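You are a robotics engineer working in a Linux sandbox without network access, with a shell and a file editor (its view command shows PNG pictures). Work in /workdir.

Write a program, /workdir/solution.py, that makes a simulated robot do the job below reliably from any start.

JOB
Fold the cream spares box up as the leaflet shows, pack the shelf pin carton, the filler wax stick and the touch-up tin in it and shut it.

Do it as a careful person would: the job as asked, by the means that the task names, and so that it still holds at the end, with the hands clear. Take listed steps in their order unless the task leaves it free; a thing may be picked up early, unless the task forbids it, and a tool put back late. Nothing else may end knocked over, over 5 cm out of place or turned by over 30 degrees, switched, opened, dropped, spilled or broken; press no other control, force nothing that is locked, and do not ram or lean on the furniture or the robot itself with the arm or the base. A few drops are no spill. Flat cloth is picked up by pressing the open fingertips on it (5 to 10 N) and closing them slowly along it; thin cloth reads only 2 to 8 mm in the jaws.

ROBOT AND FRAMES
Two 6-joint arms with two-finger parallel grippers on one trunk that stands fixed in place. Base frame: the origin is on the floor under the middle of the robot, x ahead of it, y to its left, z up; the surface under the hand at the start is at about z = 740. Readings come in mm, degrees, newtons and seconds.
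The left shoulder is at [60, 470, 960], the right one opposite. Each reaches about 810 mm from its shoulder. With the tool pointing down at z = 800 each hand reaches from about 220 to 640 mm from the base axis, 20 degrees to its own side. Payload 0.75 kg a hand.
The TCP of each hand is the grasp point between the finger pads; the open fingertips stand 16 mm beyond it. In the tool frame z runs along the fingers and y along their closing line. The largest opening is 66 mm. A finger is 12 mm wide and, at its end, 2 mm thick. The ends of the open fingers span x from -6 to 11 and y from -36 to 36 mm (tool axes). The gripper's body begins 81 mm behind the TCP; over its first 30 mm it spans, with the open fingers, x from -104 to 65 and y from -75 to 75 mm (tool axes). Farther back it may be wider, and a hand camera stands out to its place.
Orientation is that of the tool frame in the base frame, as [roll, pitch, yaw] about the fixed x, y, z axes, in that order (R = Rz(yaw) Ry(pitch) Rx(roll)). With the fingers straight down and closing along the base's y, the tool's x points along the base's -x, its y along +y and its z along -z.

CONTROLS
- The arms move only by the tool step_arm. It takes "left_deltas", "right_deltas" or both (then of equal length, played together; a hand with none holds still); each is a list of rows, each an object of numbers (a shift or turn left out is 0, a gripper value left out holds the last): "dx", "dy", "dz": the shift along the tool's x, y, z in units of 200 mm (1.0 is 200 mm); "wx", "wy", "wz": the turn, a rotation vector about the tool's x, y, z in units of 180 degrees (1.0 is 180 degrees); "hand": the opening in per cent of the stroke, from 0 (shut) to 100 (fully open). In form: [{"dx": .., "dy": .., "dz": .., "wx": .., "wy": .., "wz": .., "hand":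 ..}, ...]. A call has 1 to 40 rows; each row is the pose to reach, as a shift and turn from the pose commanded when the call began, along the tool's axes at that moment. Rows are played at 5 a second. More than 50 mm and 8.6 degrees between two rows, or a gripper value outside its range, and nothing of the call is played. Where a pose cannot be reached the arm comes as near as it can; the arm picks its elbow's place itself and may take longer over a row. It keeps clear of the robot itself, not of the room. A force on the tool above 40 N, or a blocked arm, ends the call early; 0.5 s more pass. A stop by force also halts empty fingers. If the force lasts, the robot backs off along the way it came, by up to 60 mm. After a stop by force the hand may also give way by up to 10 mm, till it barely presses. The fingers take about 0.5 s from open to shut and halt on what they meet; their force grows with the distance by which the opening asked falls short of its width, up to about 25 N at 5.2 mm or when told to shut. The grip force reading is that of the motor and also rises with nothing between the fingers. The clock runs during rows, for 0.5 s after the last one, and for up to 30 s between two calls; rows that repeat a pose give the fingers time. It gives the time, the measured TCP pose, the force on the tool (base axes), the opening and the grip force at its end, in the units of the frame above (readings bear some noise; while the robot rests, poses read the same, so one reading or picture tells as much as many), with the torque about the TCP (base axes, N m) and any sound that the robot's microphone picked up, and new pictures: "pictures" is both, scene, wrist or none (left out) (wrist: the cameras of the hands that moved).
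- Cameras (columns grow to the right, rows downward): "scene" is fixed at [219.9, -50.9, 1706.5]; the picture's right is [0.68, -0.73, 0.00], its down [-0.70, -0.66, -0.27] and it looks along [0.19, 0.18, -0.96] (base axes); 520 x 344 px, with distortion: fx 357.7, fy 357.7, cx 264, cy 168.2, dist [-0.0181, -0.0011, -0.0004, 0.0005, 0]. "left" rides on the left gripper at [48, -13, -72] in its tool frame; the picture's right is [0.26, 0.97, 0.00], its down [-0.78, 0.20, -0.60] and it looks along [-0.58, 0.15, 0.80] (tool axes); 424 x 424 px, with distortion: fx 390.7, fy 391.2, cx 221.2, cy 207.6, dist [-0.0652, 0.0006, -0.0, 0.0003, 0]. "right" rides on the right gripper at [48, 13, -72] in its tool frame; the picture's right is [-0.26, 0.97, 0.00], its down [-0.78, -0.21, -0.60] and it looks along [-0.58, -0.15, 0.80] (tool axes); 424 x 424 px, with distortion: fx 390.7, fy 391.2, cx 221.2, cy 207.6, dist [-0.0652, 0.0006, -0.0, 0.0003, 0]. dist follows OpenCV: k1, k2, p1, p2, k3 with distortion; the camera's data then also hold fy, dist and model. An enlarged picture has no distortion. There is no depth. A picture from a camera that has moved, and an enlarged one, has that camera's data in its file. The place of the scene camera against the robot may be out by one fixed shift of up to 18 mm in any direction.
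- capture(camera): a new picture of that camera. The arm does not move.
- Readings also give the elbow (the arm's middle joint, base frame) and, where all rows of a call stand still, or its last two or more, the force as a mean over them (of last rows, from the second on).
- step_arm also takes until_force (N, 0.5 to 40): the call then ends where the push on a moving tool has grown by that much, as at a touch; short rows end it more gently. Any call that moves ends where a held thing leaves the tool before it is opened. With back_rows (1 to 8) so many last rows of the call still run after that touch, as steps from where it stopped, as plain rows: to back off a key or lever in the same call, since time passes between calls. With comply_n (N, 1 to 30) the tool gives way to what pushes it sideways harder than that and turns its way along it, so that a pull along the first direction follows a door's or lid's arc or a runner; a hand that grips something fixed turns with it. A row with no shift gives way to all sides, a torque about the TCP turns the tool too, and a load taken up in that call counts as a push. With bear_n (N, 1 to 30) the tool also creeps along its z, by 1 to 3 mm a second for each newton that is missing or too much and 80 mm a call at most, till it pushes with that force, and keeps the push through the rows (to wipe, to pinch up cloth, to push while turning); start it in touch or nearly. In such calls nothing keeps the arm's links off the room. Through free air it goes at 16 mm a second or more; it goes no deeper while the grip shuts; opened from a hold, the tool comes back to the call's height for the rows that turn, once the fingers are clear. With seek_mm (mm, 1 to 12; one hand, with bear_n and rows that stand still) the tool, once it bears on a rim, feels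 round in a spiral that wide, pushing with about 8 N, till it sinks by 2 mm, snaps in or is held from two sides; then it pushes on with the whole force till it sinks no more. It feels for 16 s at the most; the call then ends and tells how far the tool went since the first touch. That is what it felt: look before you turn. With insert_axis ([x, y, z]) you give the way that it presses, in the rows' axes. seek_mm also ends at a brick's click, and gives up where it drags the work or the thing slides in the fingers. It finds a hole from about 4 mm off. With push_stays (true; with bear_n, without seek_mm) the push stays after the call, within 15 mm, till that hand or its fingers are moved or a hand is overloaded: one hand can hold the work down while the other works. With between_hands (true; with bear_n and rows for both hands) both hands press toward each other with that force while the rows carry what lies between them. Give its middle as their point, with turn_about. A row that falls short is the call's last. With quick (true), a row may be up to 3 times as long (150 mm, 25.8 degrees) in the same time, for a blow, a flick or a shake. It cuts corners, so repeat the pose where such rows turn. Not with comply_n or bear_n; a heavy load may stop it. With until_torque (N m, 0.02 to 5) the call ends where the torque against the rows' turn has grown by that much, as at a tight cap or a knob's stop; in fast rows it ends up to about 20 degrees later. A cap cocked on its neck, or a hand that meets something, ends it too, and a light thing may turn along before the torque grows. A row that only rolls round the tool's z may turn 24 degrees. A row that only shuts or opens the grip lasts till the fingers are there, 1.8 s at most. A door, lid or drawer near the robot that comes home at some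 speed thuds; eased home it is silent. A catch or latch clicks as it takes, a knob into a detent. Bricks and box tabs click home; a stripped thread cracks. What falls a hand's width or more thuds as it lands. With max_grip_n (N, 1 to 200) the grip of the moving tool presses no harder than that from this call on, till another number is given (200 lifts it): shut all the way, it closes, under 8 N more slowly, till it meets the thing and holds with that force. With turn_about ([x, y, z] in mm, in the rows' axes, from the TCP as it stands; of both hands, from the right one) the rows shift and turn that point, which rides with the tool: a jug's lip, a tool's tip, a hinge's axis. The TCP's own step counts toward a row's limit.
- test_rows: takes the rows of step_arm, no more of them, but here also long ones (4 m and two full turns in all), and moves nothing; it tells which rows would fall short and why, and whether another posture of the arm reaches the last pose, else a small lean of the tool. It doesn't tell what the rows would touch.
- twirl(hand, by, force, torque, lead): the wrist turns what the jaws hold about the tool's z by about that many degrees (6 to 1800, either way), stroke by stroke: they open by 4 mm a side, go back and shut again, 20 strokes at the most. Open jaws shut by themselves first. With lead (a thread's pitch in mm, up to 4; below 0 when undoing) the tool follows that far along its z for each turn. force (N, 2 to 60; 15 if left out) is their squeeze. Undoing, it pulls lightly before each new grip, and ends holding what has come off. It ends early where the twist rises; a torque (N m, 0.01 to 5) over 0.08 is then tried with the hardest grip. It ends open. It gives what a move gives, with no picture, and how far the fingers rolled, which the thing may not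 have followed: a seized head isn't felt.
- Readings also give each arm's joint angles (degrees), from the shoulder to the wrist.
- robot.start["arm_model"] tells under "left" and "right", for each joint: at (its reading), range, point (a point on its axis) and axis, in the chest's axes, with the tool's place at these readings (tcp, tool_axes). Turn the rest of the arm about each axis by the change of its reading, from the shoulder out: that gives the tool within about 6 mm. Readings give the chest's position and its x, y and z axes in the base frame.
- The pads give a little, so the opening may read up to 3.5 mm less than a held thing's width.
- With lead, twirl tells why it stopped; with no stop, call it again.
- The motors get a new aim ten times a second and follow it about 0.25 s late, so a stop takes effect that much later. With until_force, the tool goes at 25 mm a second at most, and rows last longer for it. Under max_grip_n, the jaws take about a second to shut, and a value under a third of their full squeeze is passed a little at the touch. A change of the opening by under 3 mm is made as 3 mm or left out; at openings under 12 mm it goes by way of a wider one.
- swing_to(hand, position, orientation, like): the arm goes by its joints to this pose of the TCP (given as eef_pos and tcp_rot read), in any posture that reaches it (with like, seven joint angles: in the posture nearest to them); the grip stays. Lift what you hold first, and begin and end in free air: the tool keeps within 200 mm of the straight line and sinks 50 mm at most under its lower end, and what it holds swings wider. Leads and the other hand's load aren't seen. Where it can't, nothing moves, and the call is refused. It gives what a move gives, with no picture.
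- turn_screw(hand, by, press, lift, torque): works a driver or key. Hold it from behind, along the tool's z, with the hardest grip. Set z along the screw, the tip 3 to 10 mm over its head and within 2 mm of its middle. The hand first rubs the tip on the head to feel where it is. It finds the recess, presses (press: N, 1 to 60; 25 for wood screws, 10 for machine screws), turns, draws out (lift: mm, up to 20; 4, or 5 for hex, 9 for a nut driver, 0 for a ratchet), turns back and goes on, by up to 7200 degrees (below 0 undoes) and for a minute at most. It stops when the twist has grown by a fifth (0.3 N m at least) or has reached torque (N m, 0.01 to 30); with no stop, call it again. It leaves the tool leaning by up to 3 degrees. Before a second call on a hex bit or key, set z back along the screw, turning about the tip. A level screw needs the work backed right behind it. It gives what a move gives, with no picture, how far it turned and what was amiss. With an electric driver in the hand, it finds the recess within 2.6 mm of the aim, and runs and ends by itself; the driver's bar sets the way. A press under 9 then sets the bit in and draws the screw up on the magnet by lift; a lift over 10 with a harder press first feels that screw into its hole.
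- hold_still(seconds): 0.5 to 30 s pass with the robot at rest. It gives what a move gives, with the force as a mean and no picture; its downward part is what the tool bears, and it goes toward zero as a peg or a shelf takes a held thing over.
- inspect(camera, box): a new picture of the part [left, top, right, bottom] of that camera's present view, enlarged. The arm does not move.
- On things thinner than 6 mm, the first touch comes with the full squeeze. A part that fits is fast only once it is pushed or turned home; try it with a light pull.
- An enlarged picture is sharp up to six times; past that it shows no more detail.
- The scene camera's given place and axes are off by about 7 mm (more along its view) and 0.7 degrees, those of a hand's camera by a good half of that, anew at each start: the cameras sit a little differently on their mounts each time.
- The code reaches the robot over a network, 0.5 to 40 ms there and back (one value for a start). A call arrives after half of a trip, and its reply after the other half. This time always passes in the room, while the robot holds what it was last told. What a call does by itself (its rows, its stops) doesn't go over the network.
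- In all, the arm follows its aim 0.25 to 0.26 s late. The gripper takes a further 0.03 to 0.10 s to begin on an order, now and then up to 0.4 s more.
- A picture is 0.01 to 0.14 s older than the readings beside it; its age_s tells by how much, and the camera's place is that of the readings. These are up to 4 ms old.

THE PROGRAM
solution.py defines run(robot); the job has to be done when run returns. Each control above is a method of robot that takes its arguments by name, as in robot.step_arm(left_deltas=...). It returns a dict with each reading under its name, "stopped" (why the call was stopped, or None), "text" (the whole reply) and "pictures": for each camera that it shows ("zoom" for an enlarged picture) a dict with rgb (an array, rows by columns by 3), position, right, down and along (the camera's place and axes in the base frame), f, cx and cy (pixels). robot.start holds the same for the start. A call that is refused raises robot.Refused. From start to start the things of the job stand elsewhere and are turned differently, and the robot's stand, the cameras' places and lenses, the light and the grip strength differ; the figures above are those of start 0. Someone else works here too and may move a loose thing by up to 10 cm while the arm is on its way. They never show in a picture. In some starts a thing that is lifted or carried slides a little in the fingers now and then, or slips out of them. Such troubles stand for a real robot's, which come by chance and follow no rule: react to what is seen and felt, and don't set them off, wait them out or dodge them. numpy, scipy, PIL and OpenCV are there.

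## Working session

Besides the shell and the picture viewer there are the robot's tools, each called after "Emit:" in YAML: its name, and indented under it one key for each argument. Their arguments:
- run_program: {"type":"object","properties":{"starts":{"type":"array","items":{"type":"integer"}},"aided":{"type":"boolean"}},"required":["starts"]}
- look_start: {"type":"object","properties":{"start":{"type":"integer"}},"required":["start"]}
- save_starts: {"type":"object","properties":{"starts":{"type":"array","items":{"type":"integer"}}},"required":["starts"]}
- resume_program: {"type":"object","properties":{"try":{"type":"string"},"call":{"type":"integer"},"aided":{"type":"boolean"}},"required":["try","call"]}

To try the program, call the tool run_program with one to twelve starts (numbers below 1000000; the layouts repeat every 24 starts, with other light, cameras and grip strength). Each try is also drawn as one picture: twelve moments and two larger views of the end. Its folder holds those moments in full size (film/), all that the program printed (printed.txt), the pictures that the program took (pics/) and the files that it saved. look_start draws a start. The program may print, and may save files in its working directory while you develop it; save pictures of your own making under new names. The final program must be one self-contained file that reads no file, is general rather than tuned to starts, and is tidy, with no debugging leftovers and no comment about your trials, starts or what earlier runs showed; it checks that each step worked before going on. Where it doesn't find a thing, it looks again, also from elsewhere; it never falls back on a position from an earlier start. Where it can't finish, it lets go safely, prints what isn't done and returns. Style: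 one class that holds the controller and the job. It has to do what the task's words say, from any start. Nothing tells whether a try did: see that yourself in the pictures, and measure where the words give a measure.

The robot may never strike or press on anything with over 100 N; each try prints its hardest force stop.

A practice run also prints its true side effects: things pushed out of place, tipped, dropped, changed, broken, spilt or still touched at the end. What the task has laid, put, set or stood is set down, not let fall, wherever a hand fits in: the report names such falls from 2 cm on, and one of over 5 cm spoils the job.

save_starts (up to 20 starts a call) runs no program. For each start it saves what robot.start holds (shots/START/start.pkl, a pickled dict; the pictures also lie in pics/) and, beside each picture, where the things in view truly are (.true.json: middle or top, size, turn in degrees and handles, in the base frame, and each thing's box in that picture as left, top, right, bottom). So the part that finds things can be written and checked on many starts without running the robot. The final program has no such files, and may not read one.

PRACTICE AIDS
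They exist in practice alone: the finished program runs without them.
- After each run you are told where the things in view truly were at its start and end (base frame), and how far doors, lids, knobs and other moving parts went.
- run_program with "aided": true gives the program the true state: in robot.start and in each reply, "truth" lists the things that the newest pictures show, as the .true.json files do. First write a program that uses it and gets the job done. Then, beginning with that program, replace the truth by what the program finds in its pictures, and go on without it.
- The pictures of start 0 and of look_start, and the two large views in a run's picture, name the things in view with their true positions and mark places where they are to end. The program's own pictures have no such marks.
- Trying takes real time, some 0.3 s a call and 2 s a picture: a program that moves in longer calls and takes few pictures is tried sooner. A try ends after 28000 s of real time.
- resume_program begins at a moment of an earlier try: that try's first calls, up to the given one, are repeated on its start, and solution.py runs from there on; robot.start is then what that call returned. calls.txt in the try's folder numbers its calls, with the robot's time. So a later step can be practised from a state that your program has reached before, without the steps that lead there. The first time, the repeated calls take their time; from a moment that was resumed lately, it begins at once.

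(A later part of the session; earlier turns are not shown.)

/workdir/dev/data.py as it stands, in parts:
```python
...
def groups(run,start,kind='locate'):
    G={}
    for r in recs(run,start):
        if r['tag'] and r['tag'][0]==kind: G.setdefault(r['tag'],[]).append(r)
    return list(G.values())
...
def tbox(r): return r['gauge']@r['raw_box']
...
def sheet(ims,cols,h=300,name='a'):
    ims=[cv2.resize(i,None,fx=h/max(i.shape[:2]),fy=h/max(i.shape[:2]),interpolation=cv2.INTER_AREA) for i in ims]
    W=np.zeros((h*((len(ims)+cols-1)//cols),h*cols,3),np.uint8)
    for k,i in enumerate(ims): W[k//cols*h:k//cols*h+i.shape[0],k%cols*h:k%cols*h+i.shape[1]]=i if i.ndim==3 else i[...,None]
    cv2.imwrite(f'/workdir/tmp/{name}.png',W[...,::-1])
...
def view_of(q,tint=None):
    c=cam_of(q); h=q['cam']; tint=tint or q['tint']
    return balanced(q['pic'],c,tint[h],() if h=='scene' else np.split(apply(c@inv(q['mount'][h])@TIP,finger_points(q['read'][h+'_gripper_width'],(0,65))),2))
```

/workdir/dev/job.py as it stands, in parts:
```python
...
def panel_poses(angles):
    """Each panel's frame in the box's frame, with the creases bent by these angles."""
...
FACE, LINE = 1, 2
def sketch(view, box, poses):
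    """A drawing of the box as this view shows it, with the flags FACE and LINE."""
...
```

```bash
cd /workdir && cat dev/parts/7_fold.py
```

```text
    # ---- moving the box
    def is_square(self, x, slack=6.0):
        self.locate()
        gap = inv(self.box) @ square(x)
        return norm(gap[:2, 3]) < slack and abs(rotvec(gap[:3, :3])[2]) < slack / 3

    def drag_blank(self):
        """Slides the flat blank under both hands till it lies square before the robot."""
        gap, tips, paths = inv(self.box) @ square(FLAT_X), {}, {}
        gap[2, 3] = 0
        for hand, g in SIDE.items():
            self.press(hand, vec(g * 112, 84, CARD), gap[:3, :3] @ lean(hand, 10, 60), 12)
            tips[hand] = self.at(hand)
        count = int(max(norm(apply(gap, tip[:3, 3]) - tip[:3, 3]) for tip in tips.values()) / 12) + 2
        for hand, tip in tips.items():
            way = [pose(apply(blend(np.eye(4), gap, s), tip[:3, 3]), tip[:3, :3]) for s in np.linspace(0, 1, count)]
            pull = 5 * unit(way[-1][:3, 3] - way[-2][:3, 3])
            paths[hand] = self.line(hand, *way, way[-1], push=pull - 12 * Z)
        self.play(paths)
        self.play({hand: self.line(hand, self.at(hand), pose(15 * Z) @ self.at(hand), push=0 * Z) for hand in SIDE})
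        self.box = self.box @ gap

    def carry_box(self, hand, frame):
        """Slides the box to this frame by what the hand pinches."""
        gap = inv(self.box) @ frame
        gap[2, 3] = 0
        self.move(hand, gap @ self.at(hand), speed=80)
        self.box = self.box @ gap

    def ear_grip(self, wall, lag):
        ear = panel_pose("right back ear", {"back wall": wall, "right back ear": 90})
        return pose(apply(ear, (36, 27, 0)), turn(X, wall - lag) @ axes(-Z, -Y))

    def take_back_ear(self, lag):
        tip = self.ear_grip(self.angles["back wall"], lag)
        self.hover("right", tip, 100)
        self.move("right", pose(30 * Z) @ tip, grip=36)
        self.move("right", tip, speed=60)
        self.pinch("right", "right back ear")
        self.angles["right back ear"] = 90

    def carry_by_ear(self, x):
        self.take_back_ear(self.angles["back wall"] - 4)
        self.carry_box("right", square(x))
        self.shift("right", grip=30)

    @contextmanager
    def holding_front_wall(self, hand, force=12.0):
        """The inner finger stays close to the wall, and the gripper's body clear of the lid."""
        tip = pose((15 * SIDE[hand], -54, 11), lean(hand, 90, 90, 90))
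        way = [pose(step) @ tip for step in ((0, -45, 62), (0, -25, 62), (0, -25, 5))]
        self.hover(hand, way[0], way[0][2, 3])
        self.move(hand, *way[1:], grip=66, speed=100)
        try:
            self.move(hand, pose(-12 * Y) @ tip, tip, grip=[34, 10], speed=40)
            self.pinch(hand, "front wall")
            self.shift(hand, push=-force * Z)
            self.locate()
            yield
        finally:
            self.shift(hand, push=0 * Z)
            self.shift(hand, grip=20)
            self.move(hand, way[2], grip=[66], speed=30)
            self.move(hand, way[1], way[0], speed=100)

    def carry_tray(self, hand="right", frame=square(TRAY_X)):
        with self.holding_front_wall(hand, 0):
            self.carry_box(hand, frame)

    # ---- creasing
    def slope(self, name):
        return np.degrees(np.arccos(np.clip(panel_pose(name, self.angles)[2, 2], -1, 1)))

    def is_bent(self, name, least):
        self.locate(name)
        return self.angles[name] > least

    def pry(self, hand, name, edge, rotation, top, force):
        """Raises a flat flap by friction on its edge; edge(angle) is the frame of that edge, x outward."""
        points = finger_points(22) @ rotation.T
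        points = points[points[:, 2] < points[:, 2].min() + 1]
        ahead = points @ edge(0)[:3, 0]
        contact = points[ahead < ahead.min() + 0.3].mean(0)
        contact[2] = points[:, 2].min() + CARD / 2

        def place(angle, out, up=0.0):
            return pose(apply(edge(angle), (out, 0, 0)) - contact + up * Z, rotation)

        def push(angle, share=1.0):
            return edge(angle)[:3, :3] @ vec(-force, 0, share * crease_force(name, angle, panel_length(name)))

        self.move(hand, place(0, 10, 25), place(0, 8, 7), grip=22)
        self.move(hand, place(0, 5, 1), place(0, 3), speed=15)
        sink = np.clip(self.tip(hand)[2, 3] - place(0, 3)[2, 3], -0.5, 2.5)
        self.move(hand, place(0, -1.5, -sink), speed=12)
        holder = OTHER[hand]
        hold = self.push[holder] @ self.box[:3, :3]
        self.play({hand: self.line(hand, self.at(hand), push=push(0) - 1.5 * Z),
                   holder: self.line(holder, self.at(holder), push=hold - 0.45 * push(0))})
        angles = np.r_[1.5, 3, 4.5, 6, np.linspace(8, top, int(top / 6) + 1)]
        self.move(hand, *[place(a, -1.5) for a in angles], push=list(map(push, angles)))
        self.wait(6)
        angles = top * np.linspace(1, 0.45, 5)
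        self.move(hand, *[place(a, -1.5) for a in angles], push=[push(a, 2 * a / top - 1) for a in angles])
        self.play({hand: self.line(hand, place(angles[-1], 0), place(angles[-1], 10), push=0 * Z, speed=40),
                   holder: self.line(holder, self.at(holder), push=hold)})

    def raise_flap(self, hand, name, edge, rotation, tops, force):
        self.hover(hand, pose(edge(0)[:3, 3], rotation), 80)
        self.locate()
        for top in tops * 3 if self.slope(name) < 15 else []:
            self.pry(hand, name, edge, rotation, top, force)
            self.locate(name)
            if self.slope(name) > 8:
                return
        if self.slope(name) <= 8:
            raise Failed(f"the {name} would not lift")

    def sweep(self, hand, name, edge, rotation, start, top, overlap=10, effort=1.0):
        """Folds a raised flap on to top with the shut fingertips, holds it there and lets it spring back."""
        lever = (panel_length(name) - overlap + 1) / effort

        def place(angle, out=0.0):
            tip = touch(edge(angle) @ pose(out * X), rotation(angle), overlap)
            tip[2, 3] = max(tip[2, 3], standing(3.5 * Z, rotation(angle))[2, 3])
            return tip

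        def force(angle, share=1.0):
            return edge(angle)[:3, :3] @ vec(-3 if angle < 50 else 0, 0, crease_force(name, angle, lever)) * share

        self.move(hand, place(start - 6, 18), grip=0)
        self.move(hand, place(start - 6), place(start), speed=50)
        angles = np.linspace(start, top, int((top - start) / 9) + 2)
        self.move(hand, *map(place, angles), push=[force(a) for a in angles])
        self.wait(8)
        angles = np.linspace(top, 0.45 * top, int(top / 20) + 1)
        self.move(hand, *map(place, angles), push=[force(a, max(2 * a / top - 1.3, 0)) for a in angles])

    def crease_back_ear(self, hand):
        name, holder = hand + " back ear", OTHER[hand]
        edge = rim(name, 25 * SIDE[hand])
        self.press(holder, vec(30 * SIDE[holder], 80, CARD), lean(holder, 55, 60))
        self.raise_flap(hand, name, edge, lean(hand, 0, 76, -90), [45], 11)
        self.sweep(hand, name, edge, lambda a: lean(hand, 0, 60, -90), self.angles[name], 170)

    def lift_back_wall(self, top, lag):
        """Stands the back wall up by its right ear, and keeps hold of it."""
        self.take_back_ear(lag)
        self.move("right", *[self.ear_grip(a, lag) for a in np.linspace(self.angles["back wall"], top, 12)], push=-9 * Z)
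        self.angles["back wall"] = top

    def crease_back_wall(self):
        """The wrist cannot turn the whole way with one grip, so it takes two."""
        self.press("left", vec(-45, 10, CARD), lean("left", 45, 60))
        for top in (72, 87):
            self.locate("back wall")
            self.lift_back_wall(top, top - 41)
            self.wait(8)
            self.move("right", *[self.ear_grip(a, top - 41) for a in top * np.linspace(0.9, 0.55, 5)], push=0 * Z)
            self.shift("right", grip=30)
            self.shift("right", 45 * Z)
            self.angles["back wall"] = 0.52 * top

    def crease_front_wall(self):
        edge = rim("front wall", -65)
        self.press("right", vec(-48, 0, CARD), lean("right", -20, 52, -28), 22)
        self.raise_flap("left", "front wall", edge, point(90, 73, 90), [11, 50], 12)
        self.unpress("right")
        self.press("right", vec(-20, 22, CARD), lean("right", -16, 67, -48), 22, 30)
        self.locate()
        first, last = pose(rotation=point(90, 72, 90)), pose(rotation=turn(Y, -45) @ point(90, 93, 89))
        self.sweep("left", "front wall", edge, lambda a: blend(first, last, np.interp(a, (40, 120), (0, 1)))[:3, :3],
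                   self.angles["front wall"], 146)
        self.angles.update({hand + " front ear": -11 for hand in SIDE})

    def crease_front_ear(self, hand):
        name, holder = hand + " front ear", OTHER[hand]
        edge, start = rim(name, -20 * SIDE[hand], {"front wall": 86}), self.angles[name] - 9

        def rotation(angle):
            return turn(np.cross(edge(angle)[:3, 2], Z), 22) @ lean(hand, 45, 90)

        self.press(holder, vec(125 * SIDE[holder], 0, CARD), lean(holder, 10, 55))
        self.locate()
        self.hover(hand, touch(edge(start - 7), rotation(start)), 90)
        self.sweep(hand, name, edge, rotation, start, 158)
        edge, upright = rim("front wall", 60 * SIDE[hand]), turn(X, 20) @ lean(hand, 45, 90)
        self.hover(hand, touch(edge(65), upright), 80)
        self.move(hand, touch(edge(65), upright), touch(edge(90), upright), speed=50, push=[0 * Y, 2 * Y])
        self.move(hand, touch(edge(75), upright), push=0 * Y)

    # ---- the sides
    def crease_side(self, hand):
        name, holder = hand + " inner wall", OTHER[hand]

        def edge(outer, rolled):
            return pose(-5 * Y) @ panel_pose(name, side_angles(hand, outer, rolled)) @ pose(panel_length(name) * X)

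        self.press(holder, vec(32 * SIDE[holder], -6, CARD), lean(holder, 30, 71, 75))
        if self.slope(name) < 55:
            self.raise_flap(hand, name, lambda a: edge(0, a), lean(hand, 0, 78, -90), [45], 11)
            self.sweep(hand, name, lambda a: edge(np.clip(a - 30, 0, 90), a - np.clip(a - 30, 0, 90)),
                       lambda a: lean(hand, 0, np.interp(a, (40, 100), (55, 42)), -90), self.slope(name), 135, 20, 0.4)
            self.shift(hand, 30 * SIDE[hand] * X)
            self.withdraw(hand)

    def roll_side(self, hand):
        """One fingertip rolls the inner wall over the ears while the other backs the outer wall.

        It strokes toward the wall's edge, so that the bend does not all go into the inner crease.
        A side that was rolled and has sprung back is first stood up again by a level pass over the ears.
        """
        name, g = hand + " inner wall", SIDE[hand]

        def row(angle, tilt=0.0):
            outer = min(angle - 30, 90)
            wall = panel_pose(name, side_angles(hand, outer, angle - outer))
            rotation = turn(X, 10) @ lean(hand, 0, np.interp(angle, (190, 240), (78, 90)) - tilt, 90)
            contact = apply(wall, (np.interp(angle, (120, 240), (35, 45)), 0, -CARD / 2)) - 9 * Y
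            opening = np.interp(angle, (170, 200), (54, 94.7 - g * contact[0]))
            push = vec(np.interp(angle, (120, 165), (0, 1.5)), 0, np.interp(angle, (80, 150), (0, 2.5)))
            return pose(contact, rotation) @ pose(opening / 2 * np.sign(g * rotation[0, 1]) * Y), opening, wall[:3, :3] @ push

        self.locate(hand + " outer wall", name)
        sprung = self.angles[hand + " wall top"] + self.angles[name] > 70
        tips, grips, pushes = zip(*map(row, np.r_[180:241:3] if sprung else np.r_[70:150:8, 150:241:3]))
        way = ([pose(out * g * X) @ row(180, tilt)[0] for out, tilt in ((110, 0), (50, 11), (3, 11))] if sprung
               else [pose(out * g * X) @ tips[0] for out in (35, 15, 0)])
        self.hover(hand, way[0], way[0][2, 3])
        self.move(hand, way[0], *way, grip=grips[0], speed=40 if sprung else 150)
        self.move(hand, *tips, grip=grips, push=pushes)
        self.angles.update({crease: angle for crease, angle in TRAY.items() if not crease.startswith(OTHER[hand])})

    def pinch_side(self, hand):
        """Pinches the double wall near its foot and rocks the fingers, which draws the tabs down into their slots."""
        def straddle(opening, rock=-4.0):
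            return pose((SIDE[hand] * (94.7 - max(opening, 10) / 2), -5, 9), turn(X, 10) @ lean(hand, 0, 90 + rock, 90))

        self.move(hand, straddle(34), grip=[34], push=0 * Z, speed=40)
        for _ in range(4):
            self.move(hand, straddle(24), straddle(14), straddle(0), grip=[24, 14, 0])
            self.wait(0.5)
            if not 6.5 < self.opening(hand) < 11:
                raise Failed(f"the {hand} wall did not close round its ears")
            self.shift(hand, push=-14 * Z)
            self.move(hand, *[straddle(0, rock) for rock in np.linspace(-2.5, 5, 6)])
            self.shift(hand, push=0 * Z)
            self.shift(hand, grip=24)
            if self.clicks >= 2:
                return

    def seat_side(self, hand):
        """Presses on the wall's top, at other places too unless both tabs have clicked into the base."""
        for v in (-22, -10, -32):
            self.press(hand, vec(SIDE[hand] * 88, v, 64.5), turn(X, 10) @ lean(hand, 15, 90), 22, 85)
            self.unpress(hand)
            if self.clicks >= 2:
                self.pressed.add(hand)
                return

    def is_locked(self, hand):
        self.locate(hand + " outer wall")
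        if self.angles[hand + " outer wall"] < 80:
            self.clicks = 0
            self.pressed.discard(hand)
        return hand in self.pressed

    def fold_side(self, hand):
        self.crease_side(hand)
        if hand == "left":
            self.unpress("right")
            self.lift_back_wall(88, 54)
        self.roll_side(hand)
        self.pinch_side(hand)
        self.seat_side(hand)
        if hand == "left":
            self.shift("right", push=0 * Z)
            self.shift("right", grip=16)

    # ---- the lid
    def crease_tuck(self):
        def grip(angle, out=0.0):
            flap = panel_pose("tuck flap", {**TRAY, "tuck flap": angle})
            return flap @ pose((29, 54 + out, 0), turn(Z, -15) @ axes(-Y, X))

        start = self.angles["tuck flap"]
        with self.holding_front_wall("right"):
            self.hover("left", grip(start, 100), grip(start)[2, 3])
            self.move("left", grip(start, 40), grip(start), grip=60, speed=80)
            self.pinch("left", "tuck flap")
            self.move("left", *map(grip, np.linspace(start, 112, 17)))
            self.wait(8)
            self.move("left", *map(grip, np.linspace(112, 64, 8)))
            self.move("left", grip(64), grip(64), grip(64, 100), grip=25)

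    def crease_wing(self, hand):
        """One fingertip folds the wing over while the other backs the lid."""
        name, rotation = hand + " lid wing", lean(hand, 0, 28)

        def row(angle):
            wing = panel_pose(name, {**TRAY, name: angle})
            u, v, _ = apply(wing, (43, 0, -CARD / 2))
            opening = np.clip(56.5 - v + np.interp(angle, (75, 110), (18, 0)), 0, 62)
            return (pose((u, v + opening / 2, 114), rotation), opening,
                    wing[:3, 2] * np.interp(angle, (0, 15, 85, 115), (0, 4, 4, 0)))

        with self.holding_front_wall(OTHER[hand]):
            tips, grips, pushes = zip(*map(row, np.linspace(0, 153, 18)))
            self.hover(hand, pose((50 * SIDE[hand], 25, 0)) @ tips[0], 114)
            self.move(hand, self.at(hand), self.at(hand), pose(25 * Y) @ tips[0], grip=grips[0])
            self.move(hand, *tips, grip=grips, push=pushes)
            self.wait(8)
            self.move(hand, *tips[:7:-1], grip=grips[:7:-1])
            self.shift(hand, 70 * SIDE[hand] * X)

    def lower_lid(self):
        """The open fingers straddle the lid's front edge and bend the tuck flap in while they lower the lid."""
        tips, grips, pushes, start = [], [], [], np.clip(self.angles["lid"], 0, 44)
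        for lid, tuck in [(start, a) for a in range(55, 105, 8)] + [(a, 114) for a in np.linspace(start + 4, 76, 19)]:
            angles = {**TRAY, "lid": lid, "tuck flap": tuck}
            top, flap = panel_pose("lid", angles), panel_pose("tuck flap", angles)
            rotation = point(90, np.interp(lid, (0, 48, 76), (72, 86, 58)), 90)
            across = rotation[:, 1] * np.sign(rotation[1, 1])
            contact = apply(flap, (32, 20, -CARD / 2))
            span = (apply(top, (0, 0, -CARD / 2)) - contact) @ top[:3, 2] / (across @ top[:3, 2])
            grips.append(span + np.interp(lid - start, (0, 12), (10, 0)))
            tips.append(pose(contact + grips[-1] / 2 * across, rotation))
            pushes.append(np.interp(tuck, (60, 110), (0, 4)) * flap[:3, 2]
                          + np.interp(lid - start, (0, 20), (0, 5)) * top[:3, 2])
        self.press("right", vec(89, 0, 64), lean("right", 0, 12), 20, 85, 50)
        self.locate()
        self.hover("left", tips[0], tips[0][2, 3] + 25)
        self.move("left", *tips, grip=grips, push=pushes)
        heel = contact + grips[-1] * across
        way = [pose(heel - s * 8 * Z, point(90, 58 + 32 * s, 90)) for s in np.linspace(0, 1, 5)[1:]]
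        self.move("left", *[t @ pose(-grips[-1] / 2 * across @ rotation) for t in way], push=-6 * Z)
        self.shift("left", 40 * Z, push=0 * Z)
        self.withdraw("left")
        self.angles.update({"lid": 80, "tuck flap": 95})

    def is_tucked_in(self, least=60):
        """A wing that has stayed outside lies flat on the wall's top; at a steeper angle it is in the box."""
        wings = [hand + " lid wing" for hand in SIDE]
        self.locate("lid", "tuck flap", *wings)
        return self.angles["lid"] > least and self.angles["tuck flap"] > 75 and all(self.angles[w] > 10 for w in wings)

    def press_lid(self):
        self.press("left", vec(-20, -35, 61), point(90, 80, 90), 12)
        self.wait(10)
        if self.tip("left")[2, 3] > 66:
            raise Failed("the lid did not go down")
        self.pressed.add("lid")

    def is_shut(self):
        return self.is_tucked_in(84) and "lid" in self.pressed
```

```bash
cd /workdir && cat dev/stub.py dev/harness.py dev/data.py dev/t_fit.py dev/t_mis2.py; ls runs/094_start321 | head -60
```

```text
import sys; sys.path.insert(0,'/workdir/dev')
from harness import *
def run(robot):
    Harness(robot).main()
"""Dev only: logging, records, checkpoints, truth-based sight."""
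import pickle, time, os, glob, traceback, sys
from lib import true_box
from job import *
SHORT={'back wall':'BW','front wall':'FW','left back ear':'LBE','left front ear':'LFE','right back ear':'RBE','right front ear':'RFE','left inner wall':'LI','right inner wall':'RI','left wall top':'LT','right wall top':'RT','left outer wall':'LO','right outer wall':'RO','lid':'LID','tuck flap':'TUCK','left lid wing':'LW','right lid wing':'RW'}
def where(n=3): return '/'.join([f.name for f in traceback.extract_stack() if f.filename.endswith('job.py') and f.name not in('work','attempt','move','shift','play','call','look','__enter__','__exit__','<listcomp>')][-n:])
class Harness(BoxPacker):
    stop_after=None; tries=9
    def __init__(s,robot):
        s._f=open('log.txt','w'); s._t0=time.time(); s._rec=[]; s._moves=[]; s.n=0; s._truth=None; s.known={}; s.items={}; s.step=0; s.raw_box=None
        st=int(os.getcwd().split('_start')[-1].split('_')[0]); st=st if os.path.exists(f'/workdir/shots/{st}/start.pkl') else st%24
        if len(robot.start.get('pictures') or {})<3: robot.start['pictures']=pickle.load(open(f"/workdir/shots/{st}/start.pkl",'rb'))['pictures']
        super().__init__(robot); s.note(robot.start); s.resumed=None
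        if robot.start.get('clock',0)>0:
            key=s._key(robot.start); fs=sorted(glob.glob(f'/workdir/runs/*/ck_*_{key}.pkl'))
            if not fs:
                st=os.getcwd().split('_start')[-1].split('_')[0]
                fs=sorted(glob.glob(f'/workdir/runs/*_start{st}/ck_*.pkl'),key=lambda f:(-round(abs(float(f.split('_')[-2])-robot.start['clock']),0),f))
            if fs: s.__dict__.update(pickle.load(open(fs[-1],'rb'))); s.resumed=fs[-1]; s.log('resumed',fs[-1],key)
    def _key(s,r): return f"{r['clock']:.1f}_{round(r['left_eef_pos'][0])}"
    def log(s,*a):
        np.set_printoptions(precision=1,suppress=True,linewidth=250)
        print(f"[{s.n} {s.readings.get('clock',0):.0f}s]",*[round(float(x),2) if isinstance(x,(float,np.floating)) else x for x in a],file=s._f,flush=True)
    def note(s,r):
        t=r.get('truth')
        if not t: return
        s._truth=t; s.known.update({x['name'][17:]:x['now'] for x in t if 'now' in x}); s.items.update({x['name']:x for x in t if x['name'] in THINGS})
        b=[x for x in t if x['name']=='cream spares box']
        if b: s.raw_box=true_box(t,all(abs(a)<2 for a in s.known.values())); s.btilt=b[0]['tilt']
    def true_box(s): return s.gauge@s.raw_box
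    def true_thing(s,n): x=s.items[n]; return s.gauge@pose((*x['centre'][:2],x['foot_top_z'][0]),turn(Z,x['yaw']))
    def call(s,control,**k):
        try: r=super().call(control,**k)
        except s.robot.Refused as e: s.n+=1; s.log('! REFUSED',control,where(),e); raise
        s.n+=1; s.note(r)
        if r.get('stopped'): s.log('! STOPPED',where(),r['stopped'])
        ex=[l for l in r['text'].split('\n') if not l.startswith(('left_','right_','chest','clock','taken','stops so far')) and 'times; it has' not in l and 'joints allow' not in l and (r.get('stopped') or '##') not in l]
        if ex: s.log('! text:',where(),ex)
        for c,p in (r.get('pictures') or {}).items():
            s._rec.append(dict(n=s.n,cam=k.get('camera',c),pic=p,known=dict(s.known),items=dict(s.items),raw_box=s.raw_box,gauge=getattr(s,'gauge',None),angles=dict(s.angles),things=dict(s.things),read={a:b for a,b in s.readings.items() if a not in('pictures','text','truth','arm_model')},box=s.box.copy(),offset=dict(s.offset),tilt=dict(s.tilt),tint=dict(s.tint),mount=dict(s.mount),scene_fix=s.scene_fix.copy(),tag=getattr(s,'tag',None),where=where(),step=s.step))
        return r
    def play(s,paths,**k):
        a0=dict(s.known); b0=s.raw_box; start={h:(s.goal[h],0,s.grip[h]) for h in SIDE}
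        try: return super().play(paths,**k)
        finally:
            s._moves.append(dict(n=s.n,where=where(),box=s.box.copy(),paths={h:[start[h]]+list(paths.get(h,[])) for h in SIDE},a0=a0,a1=dict(s.known)))
            o=[]
            for h in paths:
                T=s.tip(h); o+=[h[0],T[:3,3],'e',T[:3,3]-s.at(h)[:3,3],'F',(s.box[:3,:3].T@s.readings[h+'_force']).round().astype(int),'w',s.opening(h)]
            o+=[f'{SHORT[k]}={v:.0f}' for k,v in s.known.items() if abs(v-a0.get(k,0))>1.2]
            if b0 is not None:
                D=inv(b0)@s.raw_box
                if norm(D[:2,3])>1.5 or abs(D[1,0])>.012 or s.btilt>1: o+=['BOXMOVE',D[:2,3],rotvec(D[:3,:3])[2],'tilt',s.btilt]
            s.log(' .',where(),*o)
    def attempt(s,name,action,done):
        count=[0]
        def act():
            count[0]+=1
            if count[0]>s.tries: raise KeyError('dev: too many tries')
            s.log('DO',name,count[0])
            try: action()
            except Exception as e: s.log('! FAIL',repr(e)[:200],[f'{x.name}:{x.lineno}' for x in traceback.extract_tb(e.__traceback__)][1:]); raise
        a0=dict(s.known); super().attempt(name,act,done); s.step+=1
        if count[0]:
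            s.checkpoint(); s.log('DONE',s.step,name,'x',count[0],*[f'{SHORT[k]}={v:.0f}' for k,v in s.known.items() if abs(v-a0.get(k,0))>1.5],'box',s.box[:2,3],rotvec(s.box[:3,:3])[2])
    def checkpoint(s):
        r=s.call('hold_still',seconds=0.5)
        pickle.dump({k:v for k,v in s.__dict__.items() if not k.startswith('_') and k not in('robot','readings')},open(f'ck_{s.n}_s{s.step}_{s._key(r)}.pkl','wb'))
    def survey(s):
        super().survey()
        if s.raw_box is not None: s.gauge=s.box@inv(s.raw_box); s.log('gauge',apply(s.gauge,s.raw_box[:3,3])-s.raw_box[:3,3],rotvec(s.gauge[:3,:3]))
    def locate(s,*names): s.tag=('locate',s.n,names); super().locate(*names); s.tag=None
    def spot_thing(s,name,*a):
        s.tag=('spot',s.n,name); r=super().spot_thing(name,*a); s.tag=None; return r
    def fitted(s,views,box,a,names,misfit):
        if s.raw_box is None: D=inv(s.box)@box; return s.log('  V',where(2),f'mis={misfit:.3f}','moved',D[:2,3],rotvec(D[:3,:3])[2],*[f"{SHORT[n]}={a[n]:.0f}" for n in a if n in names or abs(a[n]-s.angles[n])>2])
        D=inv(s.true_box())@box; e=np.r_[D[:2,3],rotvec(D[:3,:3])[2]]; K={**a,**s.known}
        bad=[n for n in a if abs(a[n]-K[n])>(7 if n in names or n in('lid','front wall','back wall') else 22)]
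        s.log('? V' if bad or abs(e[:2]).max()>2.5 or abs(e[2])>1 or misfit>.025 else '  V',where(2),f'mis={misfit:.3f}',e,*[f"{SHORT[n]}={a[n]:.0f}/{K[n]:.0f}" for n in a if n in names or n in bad])
    def matched(s,name,camera,place,score):
        if name not in s.items: return s.log('  T',name,camera,score,place[:2,3])
        D=inv(s.true_thing(name))@place; e=np.r_[D[:2,3],0 if is_round(name) else (rotvec(D[:3,:3])[2]+90)%180-90]; hit=score>(.1 if camera=='box' else .25)
        s.log('? T' if hit and abs(e).max()>6 or not hit and (camera!='box' or abs(e).max()<50) else '  T',name,camera,score,e)
    def steps(s): return super().steps()[s.step:s.stop_after]
    def main(s,f=None):
        try: (f or s.work)()
        except Exception as e: s.log('! CRASH',traceback.format_exc(limit=-2))
        [pickle.dump(s._rec[i:i+25],open(f'rec{i//25:03}.pkl','wb')) for i in range(0,len(s._rec),25)]; pickle.dump(s._moves,open('moves.pkl','wb')); s.log('END step',s.step,'real time',time.time()-s._t0,'cpu',time.process_time())
import sys,glob,pickle
sys.path.insert(0,'/workdir/dev')
from job import *
from harness import SHORT
def recs(run,start): return sum([pickle.load(open(f,'rb')) for f in sorted(glob.glob(f'/workdir/runs/{run}_start{start}/rec*.pkl'))],[])
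def groups(run,start,kind='locate'):
    G={}
    for r in recs(run,start):
        if r['tag'] and r['tag'][0]==kind: G.setdefault(r['tag'],[]).append(r)
    return list(G.values())
def cam_of(r):
    if r['cam']=='scene': return r['scene_fix']@camera_pose(r['pic'])
    h=r['cam']; R=r['read']; t=pose(R[h+'_eef_pos'],Rotation.from_euler('xyz',R[h+'_tcp_rot'],degrees=True).as_matrix())
    return r.get('tilt',{h:np.eye(4)})[h]@forward(h,solve(h,t,np.delete(R[h+'_joint angles'],2))+r['offset'][h])@r['mount'][h]
def tbox(r): return r['gauge']@r['raw_box']
def draw(r,cam,box,angles,col=(0,255,0),im=None,k=1):
    if im is None: im=cv2.resize(r['pic']['rgb'],None,fx=k,fy=k,interpolation=cv2.INTER_CUBIC)
    for n in PANELS:
        o=PANELS[n][2]; o=np.vstack([np.linspace(a,b,5)[:-1] for a,b in zip(o,np.roll(o,-1,0))])
        px=(project(r['pic'],cam,apply(box@panel_pose(n,angles),o))+.5)*k-.5
        cv2.polylines(im,[(np.clip(px,-3000,3000)*8).astype(np.int32)],True,col,1,cv2.LINE_AA,3)
    return im
def sheet(ims,cols,h=300,name='a'):
    ims=[cv2.resize(i,None,fx=h/max(i.shape[:2]),fy=h/max(i.shape[:2]),interpolation=cv2.INTER_AREA) for i in ims]
    W=np.zeros((h*((len(ims)+cols-1)//cols),h*cols,3),np.uint8)
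    for k,i in enumerate(ims): W[k//cols*h:k//cols*h+i.shape[0],k%cols*h:k%cols*h+i.shape[1]]=i if i.ndim==3 else i[...,None]
    cv2.imwrite(f'/workdir/tmp/{name}.png',W[...,::-1])
def label(im,t):
    im=im.copy(); cv2.putText(im,t,(5,int(28*max(im.shape)/500)),0,.8*max(im.shape)/500,(0,255,255),2); return im
def view_of(q,tint=None):
    c=cam_of(q); h=q['cam']; tint=tint or q['tint']
    return balanced(q['pic'],c,tint[h],() if h=='scene' else np.split(apply(c@inv(q['mount'][h])@TIP,finger_points(q['read'][h+'_gripper_width'],(0,65))),2))
from data import *
import time
np.set_printoptions(precision=1,suppress=True,linewidth=220)
def prep(run,st):
    R=recs(run,st); z=[r for r in R if r['where']=='survey'][0]; g=[r for r in R if r['gauge'] is not None][0]
    rough=inv(g['box'])@g['scene_fix']@camera_pose(z['pic'])
    cam,info=refine_camera(z['pic'],rough,np.zeros(z['pic']['rgb'].shape[:2],bool),(12,8,5,3,3))
    fix=g['box']@cam@inv(camera_pose(z['pic']))
    for r in R: r['scene_fix']=fix; r['gauge']=g['gauge']
    G={}
    for r in R:
        if r['tag']: G.setdefault(r['tag'],[]).append(r)
    L=[g for t,g in G.items() if t[0]=='locate']
    tint={r['cam']:card_tint([(r['pic'],inv(tbox(r))@cam_of(r))]) for r in L[0]}
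    return L,tint
if __name__=='__main__':
  for st in eval(sys.argv[1]):
    L,tint=prep('052',st); E=[]; t0=time.time()
    for i,g in enumerate(L):
        r=g[-1]; K=r['known']; names=r['tag'][2]
        names=[n for n in names]
        if r['where']=='fold_side' or 'shut_lid' in r['where']: r['angles']=dict(K)
        views=[view_of(q,tint) for q in g if q['cam']=='scene' or q['read'][q['cam']+'_gripper_width']>15]
        box,a,mis=fit_box(views,r['box'],r['angles'],names,False)
        D=inv(tbox(r))@box; e=np.r_[D[:2,3],rotvec(D[:3,:3])[2]]; E.append(np.r_[e,mis])
        bad=[n for n in a if abs(a[n]-K[n])>(7 if n in names or n in('lid','front wall','back wall') else 22)]
        if bad or abs(e[:2]).max()>2 or abs(e[2])>1 or mis>.025: print(st,i,r['where'][-40:],f'mis={mis:.3f}',e,*[f"{SHORT[n]}={a[n]:.0f}/{K[n]:.0f}" for n in a if n in names or n in bad],flush=True)
    E=np.array(E); print(st,len(L),'med abs',np.median(abs(E),0)*[1,1,1,100],'p90',np.percentile(abs(E),90,0)*[1,1,1,100],round(time.time()-t0),flush=True)
import glob,pickle
from job import *
from multiprocessing import Pool
def one(d):
    out=[]
    for f in sorted(glob.glob(d+'/rec*.pkl')):
        for r in pickle.load(open(f,'rb')):
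            if r['cam']!='scene' or not r['tag'] or r['tag'][0]!='locate' or r['gauge'] is None: continue
            p=r['pic']; v=balanced(p,r['scene_fix']@camera_pose(p),r['tint']['scene']); row=[r['step']]
            for sh in ((0,0,0),(8,0,0),(0,8,0),(15,15,0)):
                m=sketch(v,r['gauge']@r['raw_box']@pose(sh),panel_poses({**r['angles'],**r['known']}))==FACE
                w,c,ws=v['wood'][m].sum(),v['card'][m].sum(),(v['wood'][m]>.99).sum()
                row+=[(w+50)/(w+c+50),(ws+50)/(ws+c+50)]
            out.append(row)
    return d,np.array(out)
np.set_printoptions(precision=3,suppress=True,linewidth=200)
for d,o in Pool(6).map(one,sorted(glob.glob('/workdir/runs/05[479]_*'))):
    if len(o): print(d[14:],len(o),'true max',o[:,1:3].max(0),'off 8/8/21 median old',np.median(o[:,3::2],0),'new',np.median(o[:,4::2],0))
calls.txt
ck_122_s2_130.3_367.pkl
ck_178_s4_198.9_367.pkl
ck_230_s5_267.8_367.pkl
ck_273_s6_340.4_368.pkl
ck_316_s7_413.7_367.pkl
ck_364_s8_498.3_367.pkl
ck_385_s9_521.4_367.pkl
ck_448_s10_627.7_367.pkl
ck_484_s11_687.6_367.pkl
ck_520_s12_747.4_369.pkl
ck_541_s13_770.7_369.pkl
ck_618_s14_912.0_368.pkl
ck_63_s1_67.3_367.pkl
film
film.png
log.txt
moves.pkl
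pics
printed.txt
rec000.pkl
rec001.pkl
rec002.pkl
rec003.pkl
rec004.pkl
rec005.pkl
rec006.pkl
rec007.pkl
solution.py
```

```bash
cd /workdir/dev && for s in 321 5001 5011; do echo == $s; grep -E '\? V|\? T|! |DONE|DO ' ../runs/094_start$s/log.txt | cut -c1-170 | tail -32; done
```

```text
== 321
[369 500s] DO slide the box into reach 1
[385 521s] DONE 9 slide the box into reach x 1 box [411.5   0.5] -90.0
[390 524s] DO fold the front wall 1
[448 628s] DONE 10 fold the front wall x 1 FW=86 LFE=-12 RFE=-12 box [412.   3.] -90.2
[453 630s] DO fold the left front ear 1
[484 688s] DONE 11 fold the left front ear x 1 LFE=100 box [415.    1.5] -91.2
[489 690s] DO fold the right front ear 1
[520 747s] DONE 12 fold the right front ear x 1 RFE=97 box [416.5   0.5] -91.4
[525 750s] DO slide the box into reach 1
[541 771s] DONE 13 slide the box into reach x 1 RBE=89 box [356.    1.5] -91.6
[546 773s] DO lock the left side 1
[586 850s] ? V roll_side/locate mis=0.003 [-0.6 -0.1  0.1] LO=51/51 LI=18/10
[596 875s] ! text: fold_side/pinch_side ['heard: click, click']
[618 912s] DONE 14 lock the left side x 1 LBE=90 RBE=91 LI=92 LT=87 BW=88 LO=90 LFE=90 box [356.5   2. ] -91.6
[623 914s] DO lock the right side 1
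[656 976s] ? V roll_side/locate mis=0.295 [-0.8 -0.7 -0.1] RO=49/51 RI=24/10
[659 981s] ? V roll_side/locate mis=0.078 [-139.3   11.5    9.1] FW=79/88 RO=13/51 RI=16/10
[663 992s] ! text: fold_side/roll_side ['right hand out of reach, approached as far as the arm can: row 6 (row 6: the arm would meet the other arm; short by 15.0 mm and 0
[664 992s] ! REFUSED swing_to roll_side/take_aim/swing it found no way there; nothing moved
[665 992s] ! FAIL Failed('a pose was out of reach') ['fold_side:1443', 'roll_side:1401', 'move:780', 'play:44', 'play:752']
[679 1009s] ? V is_locked/locate mis=0.082 [-0.4  0.1 -0.3] RO=56/51
[684 1015s] ? V is_locked/locate mis=0.145 [-0.9  0.2 -0.3] RO=56/51
[693 1027s] ? V is_locked/locate mis=0.082 [-0.9  0.2 -0.3] RO=56/51
[698 1034s] ? V is_locked/locate mis=0.145 [-0.9  0.7 -0.5] RO=56/51
[707 1046s] ? V is_locked/locate mis=0.079 [-0.4  0.1 -0.3] RO=56/51
[712 1052s] ? V is_locked/locate mis=0.143 [-0.9  1.2 -0.5] RO=56/51
[721 1064s] ? V is_locked/locate mis=0.077 [-0.4  0.1 -0.3] RO=56/51
[726 1071s] ? V is_locked/locate mis=0.143 [-0.9  0.7 -0.5] RO=56/51
[735 1083s] ? V is_locked/locate mis=0.079 [-0.4  0.1 -0.3] RO=56/51
[740 1089s] ? V is_locked/locate mis=0.155 [-0.9  0.7 -0.5] RO=56/51
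[749 1102s] ? V is_locked/locate mis=0.083 [-0.4  0.1 -0.3] RO=56/51
[754 1108s] ? V is_locked/locate mis=0.141 [-0.9  0.2 -0.1] RO=56/51
== 5001
[404 534s] DONE 8 fold the back wall x 1 RBE=90 BW=45 box [299.9  -0.1] -92.6
[409 536s] DO slide the box into reach 1
[425 557s] DONE 9 slide the box into reach x 1 box [412.  -3.] -89.8
[430 559s] DO fold the front wall 1
[488 662s] DONE 10 fold the front wall x 1 FW=86 LFE=-11 RFE=-11 box [413.5  -1. ] -90.0
[493 665s] DO fold the left front ear 1
[524 723s] DONE 11 fold the left front ear x 1 LFE=102 box [418.5   0. ] -91.0
[529 725s] DO fold the right front ear 1
[560 784s] DONE 12 fold the right front ear x 1 RFE=98 box [420.5  -1.5] -91.2
[565 786s] DO slide the box into reach 1
[581 807s] DONE 13 slide the box into reach x 1 RBE=88 box [356.5   0.5] -91.8
[586 809s] DO lock the left side 1
[636 910s] ! text: fold_side/pinch_side ['heard: click, click']
[658 948s] DONE 14 lock the left side x 1 RBE=90 BW=87 LBE=90 LI=92 LT=87 LO=90 LFE=90 box [358.5  -0.5] -93.0
[663 950s] DO lock the right side 1
[673 966s] ? V raise_flap/locate mis=0.029 [-0.1 -0.1 -0.1]
[684 986s] ? V raise_flap/locate mis=0.025 [-0.2  0.8 -0.2] RI=19/20
[696 1012s] ? V roll_side/locate mis=0.293 [-2.1 -0.1  0.1] RO=51/50 RI=19/20
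[699 1017s] ? V roll_side/locate mis=0.169 [-165.1   25.7  -18.5] RO=-10/50 RI=44/20
[699 1017s] ! FAIL Failed('the box does not look as it should') ['fold_side:1443', 'roll_side:1394', 'locate:72', 'locate:1001']
[710 1034s] ? V is_locked/locate mis=0.224 [ 2.2  0.3 -0.2] RO=52/50
[715 1040s] ? V is_locked/locate mis=0.226 [ 0.7  0.3 -0.2] RO=52/50
[724 1052s] ? V is_locked/locate mis=0.222 [ 0.7  0.3 -0.2] RO=52/50
[729 1058s] ? V is_locked/locate mis=0.227 [ 0.7  0.3 -0.2] RO=52/50
[738 1070s] ? V is_locked/locate mis=0.221 [ 0.7 -0.2 -0.2] RO=52/50
[743 1076s] ? V is_locked/locate mis=0.233 [ 0.7  0.3 -0.2] RO=52/50
[752 1089s] ? V is_locked/locate mis=0.224 [ 1.2  0.3 -0.2] RO=52/50
[757 1095s] ? V is_locked/locate mis=0.224 [ 0.7  0.3 -0.2] RO=52/50
[766 1107s] ? V is_locked/locate mis=0.223 [ 0.7  0.3 -0.2] RO=52/50
[771 1113s] ? V is_locked/locate mis=0.228 [ 0.7  0.3 -0.2] RO=52/50
[780 1125s] ? V is_locked/locate mis=0.222 [ 0.7  0.3 -0.2] RO=52/50
[785 1131s] ? V is_locked/locate mis=0.223 [ 0.7  0.3 -0.2] RO=52/50
== 5011
[992 1354s] ? T shelf pin carton left 0.08 [ 51.7 292.5 -25. ]
[996 1358s] ? T shelf pin carton left 0.08 [-61.8 319.5  53. ]
[1000 1362s] ? T shelf pin carton left 0.08 [-57.8 179.5  53. ]
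[1004 1366s] ? T shelf pin carton left 0.08 [277.7 432.1 -27. ]
[1008 1370s] ? T shelf pin carton left 0.08 [ 94.6 185.2  53. ]
[1012 1375s] ? T shelf pin carton right 0.08 [  57.3 -521.   -17. ]
[1016 1379s] ? T shelf pin carton right 0.09 [  56.2 -381.   -17. ]
[1020 1383s] ? T shelf pin carton right 0.09 [ 134.7 -516.6  -17. ]
[1024 1387s] ? T shelf pin carton right 0.08 [ 133.7 -379.6  -19. ]
[1028 1391s] ? T shelf pin carton right 0.09 [ 287.2 -513.9  -17. ]
[1032 1395s] ? T shelf pin carton right 0.09 [ 286.3 -379.9  -19. ]
[1037 1403s] ! FAIL Failed('the shelf pin carton is nowhere to be seen') ['pack:1160', 'transfer:1093', 'has_stayed:1078', 'find_thing:1032']
[1047 1408s] ? T shelf pin carton box 0.0 [-16.8  25.  -18.6]
[1047 1408s] DO pack the shelf pin carton 6
[1051 1413s] ? T shelf pin carton left 0.07 [-78.4 -19.9  89. ]
[1054 1417s] ? T shelf pin carton scene 0.06 [-70.9  65.8  -1. ]
[1057 1420s] ? T shelf pin carton scene 0.08 [-32.8  93.9  -1. ]
[1058 1420s] ? T shelf pin carton scene 0.08 [ 202.4 -302.9   29. ]
[1061 1424s] ? T shelf pin carton left 0.08 [ 47.7 430.9 -27. ]
[1065 1428s] ? T shelf pin carton left 0.08 [ 50.2 292.5 -25. ]
[1069 1432s] ? T shelf pin carton left 0.08 [-63.3 319.4  53. ]
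[1073 1436s] ? T shelf pin carton left 0.08 [-57.8 178.   53. ]
[1077 1440s] ? T shelf pin carton left 0.08 [276.2 433.5 -27. ]
[1081 1444s] ? T shelf pin carton left 0.08 [ 94.6 185.2  53. ]
[1085 1448s] ? T shelf pin carton right 0.08 [  57.2 -519.5  -17. ]
[1089 1452s] ? T shelf pin carton right 0.09 [  56.3 -382.5  -19. ]
[1093 1456s] ? T shelf pin carton right 0.09 [ 134.7 -516.6  -17. ]
[1097 1460s] ? T shelf pin carton right 0.08 [ 133.8 -381.1  -19. ]
[1101 1464s] ? T shelf pin carton right 0.09 [ 287.2 -513.9  -17. ]
[1105 1468s] ? T shelf pin carton right 0.09 [ 286.3 -379.9  -19. ]
[1110 1476s] ! FAIL Failed('the shelf pin carton is nowhere to be seen') ['pack:1160', 'transfer:1093', 'has_stayed:1078', 'find_thing:1032']
[1120 1481s] ? T shelf pin carton box 0.0 [21.7 19.1 -2.6]
```

```bash
cd /workdir/dev && cat > t_low.py <<'E'
from data import *
ims=[]
for st in (321,5001,5011):
    G=[g for g in groups('094',st) if g[0]['step']==14 and g[0]['known'].get('right outer wall',0)>40]
    g=G[0]
    for r in g[:1]:
        v=view_of(r); K={**r['angles'],**r['known']}
        ims.append(r['pic']['rgb'])
        m=sketch(v,tbox(r),panel_poses(K))==FACE
        im=np.clip(v['rgb'],0,255).astype(np.uint8); im[m&(v['wood']>.99)]=(255,0,0)
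        ims.append(im)
    ims.append(g[-1]['pic']['rgb']); print(st,[r['cam'] for r in g],g[0]['where'])
sheet(ims,3,420)
E
python t_low.py
```

```text
321 ['scene', 'right', 'scene', 'right'] roll_side/locate/view
5001 ['scene', 'right', 'scene', 'right'] roll_side/locate/view
5011 ['scene', 'right', 'scene', 'right'] roll_side/locate/view
```

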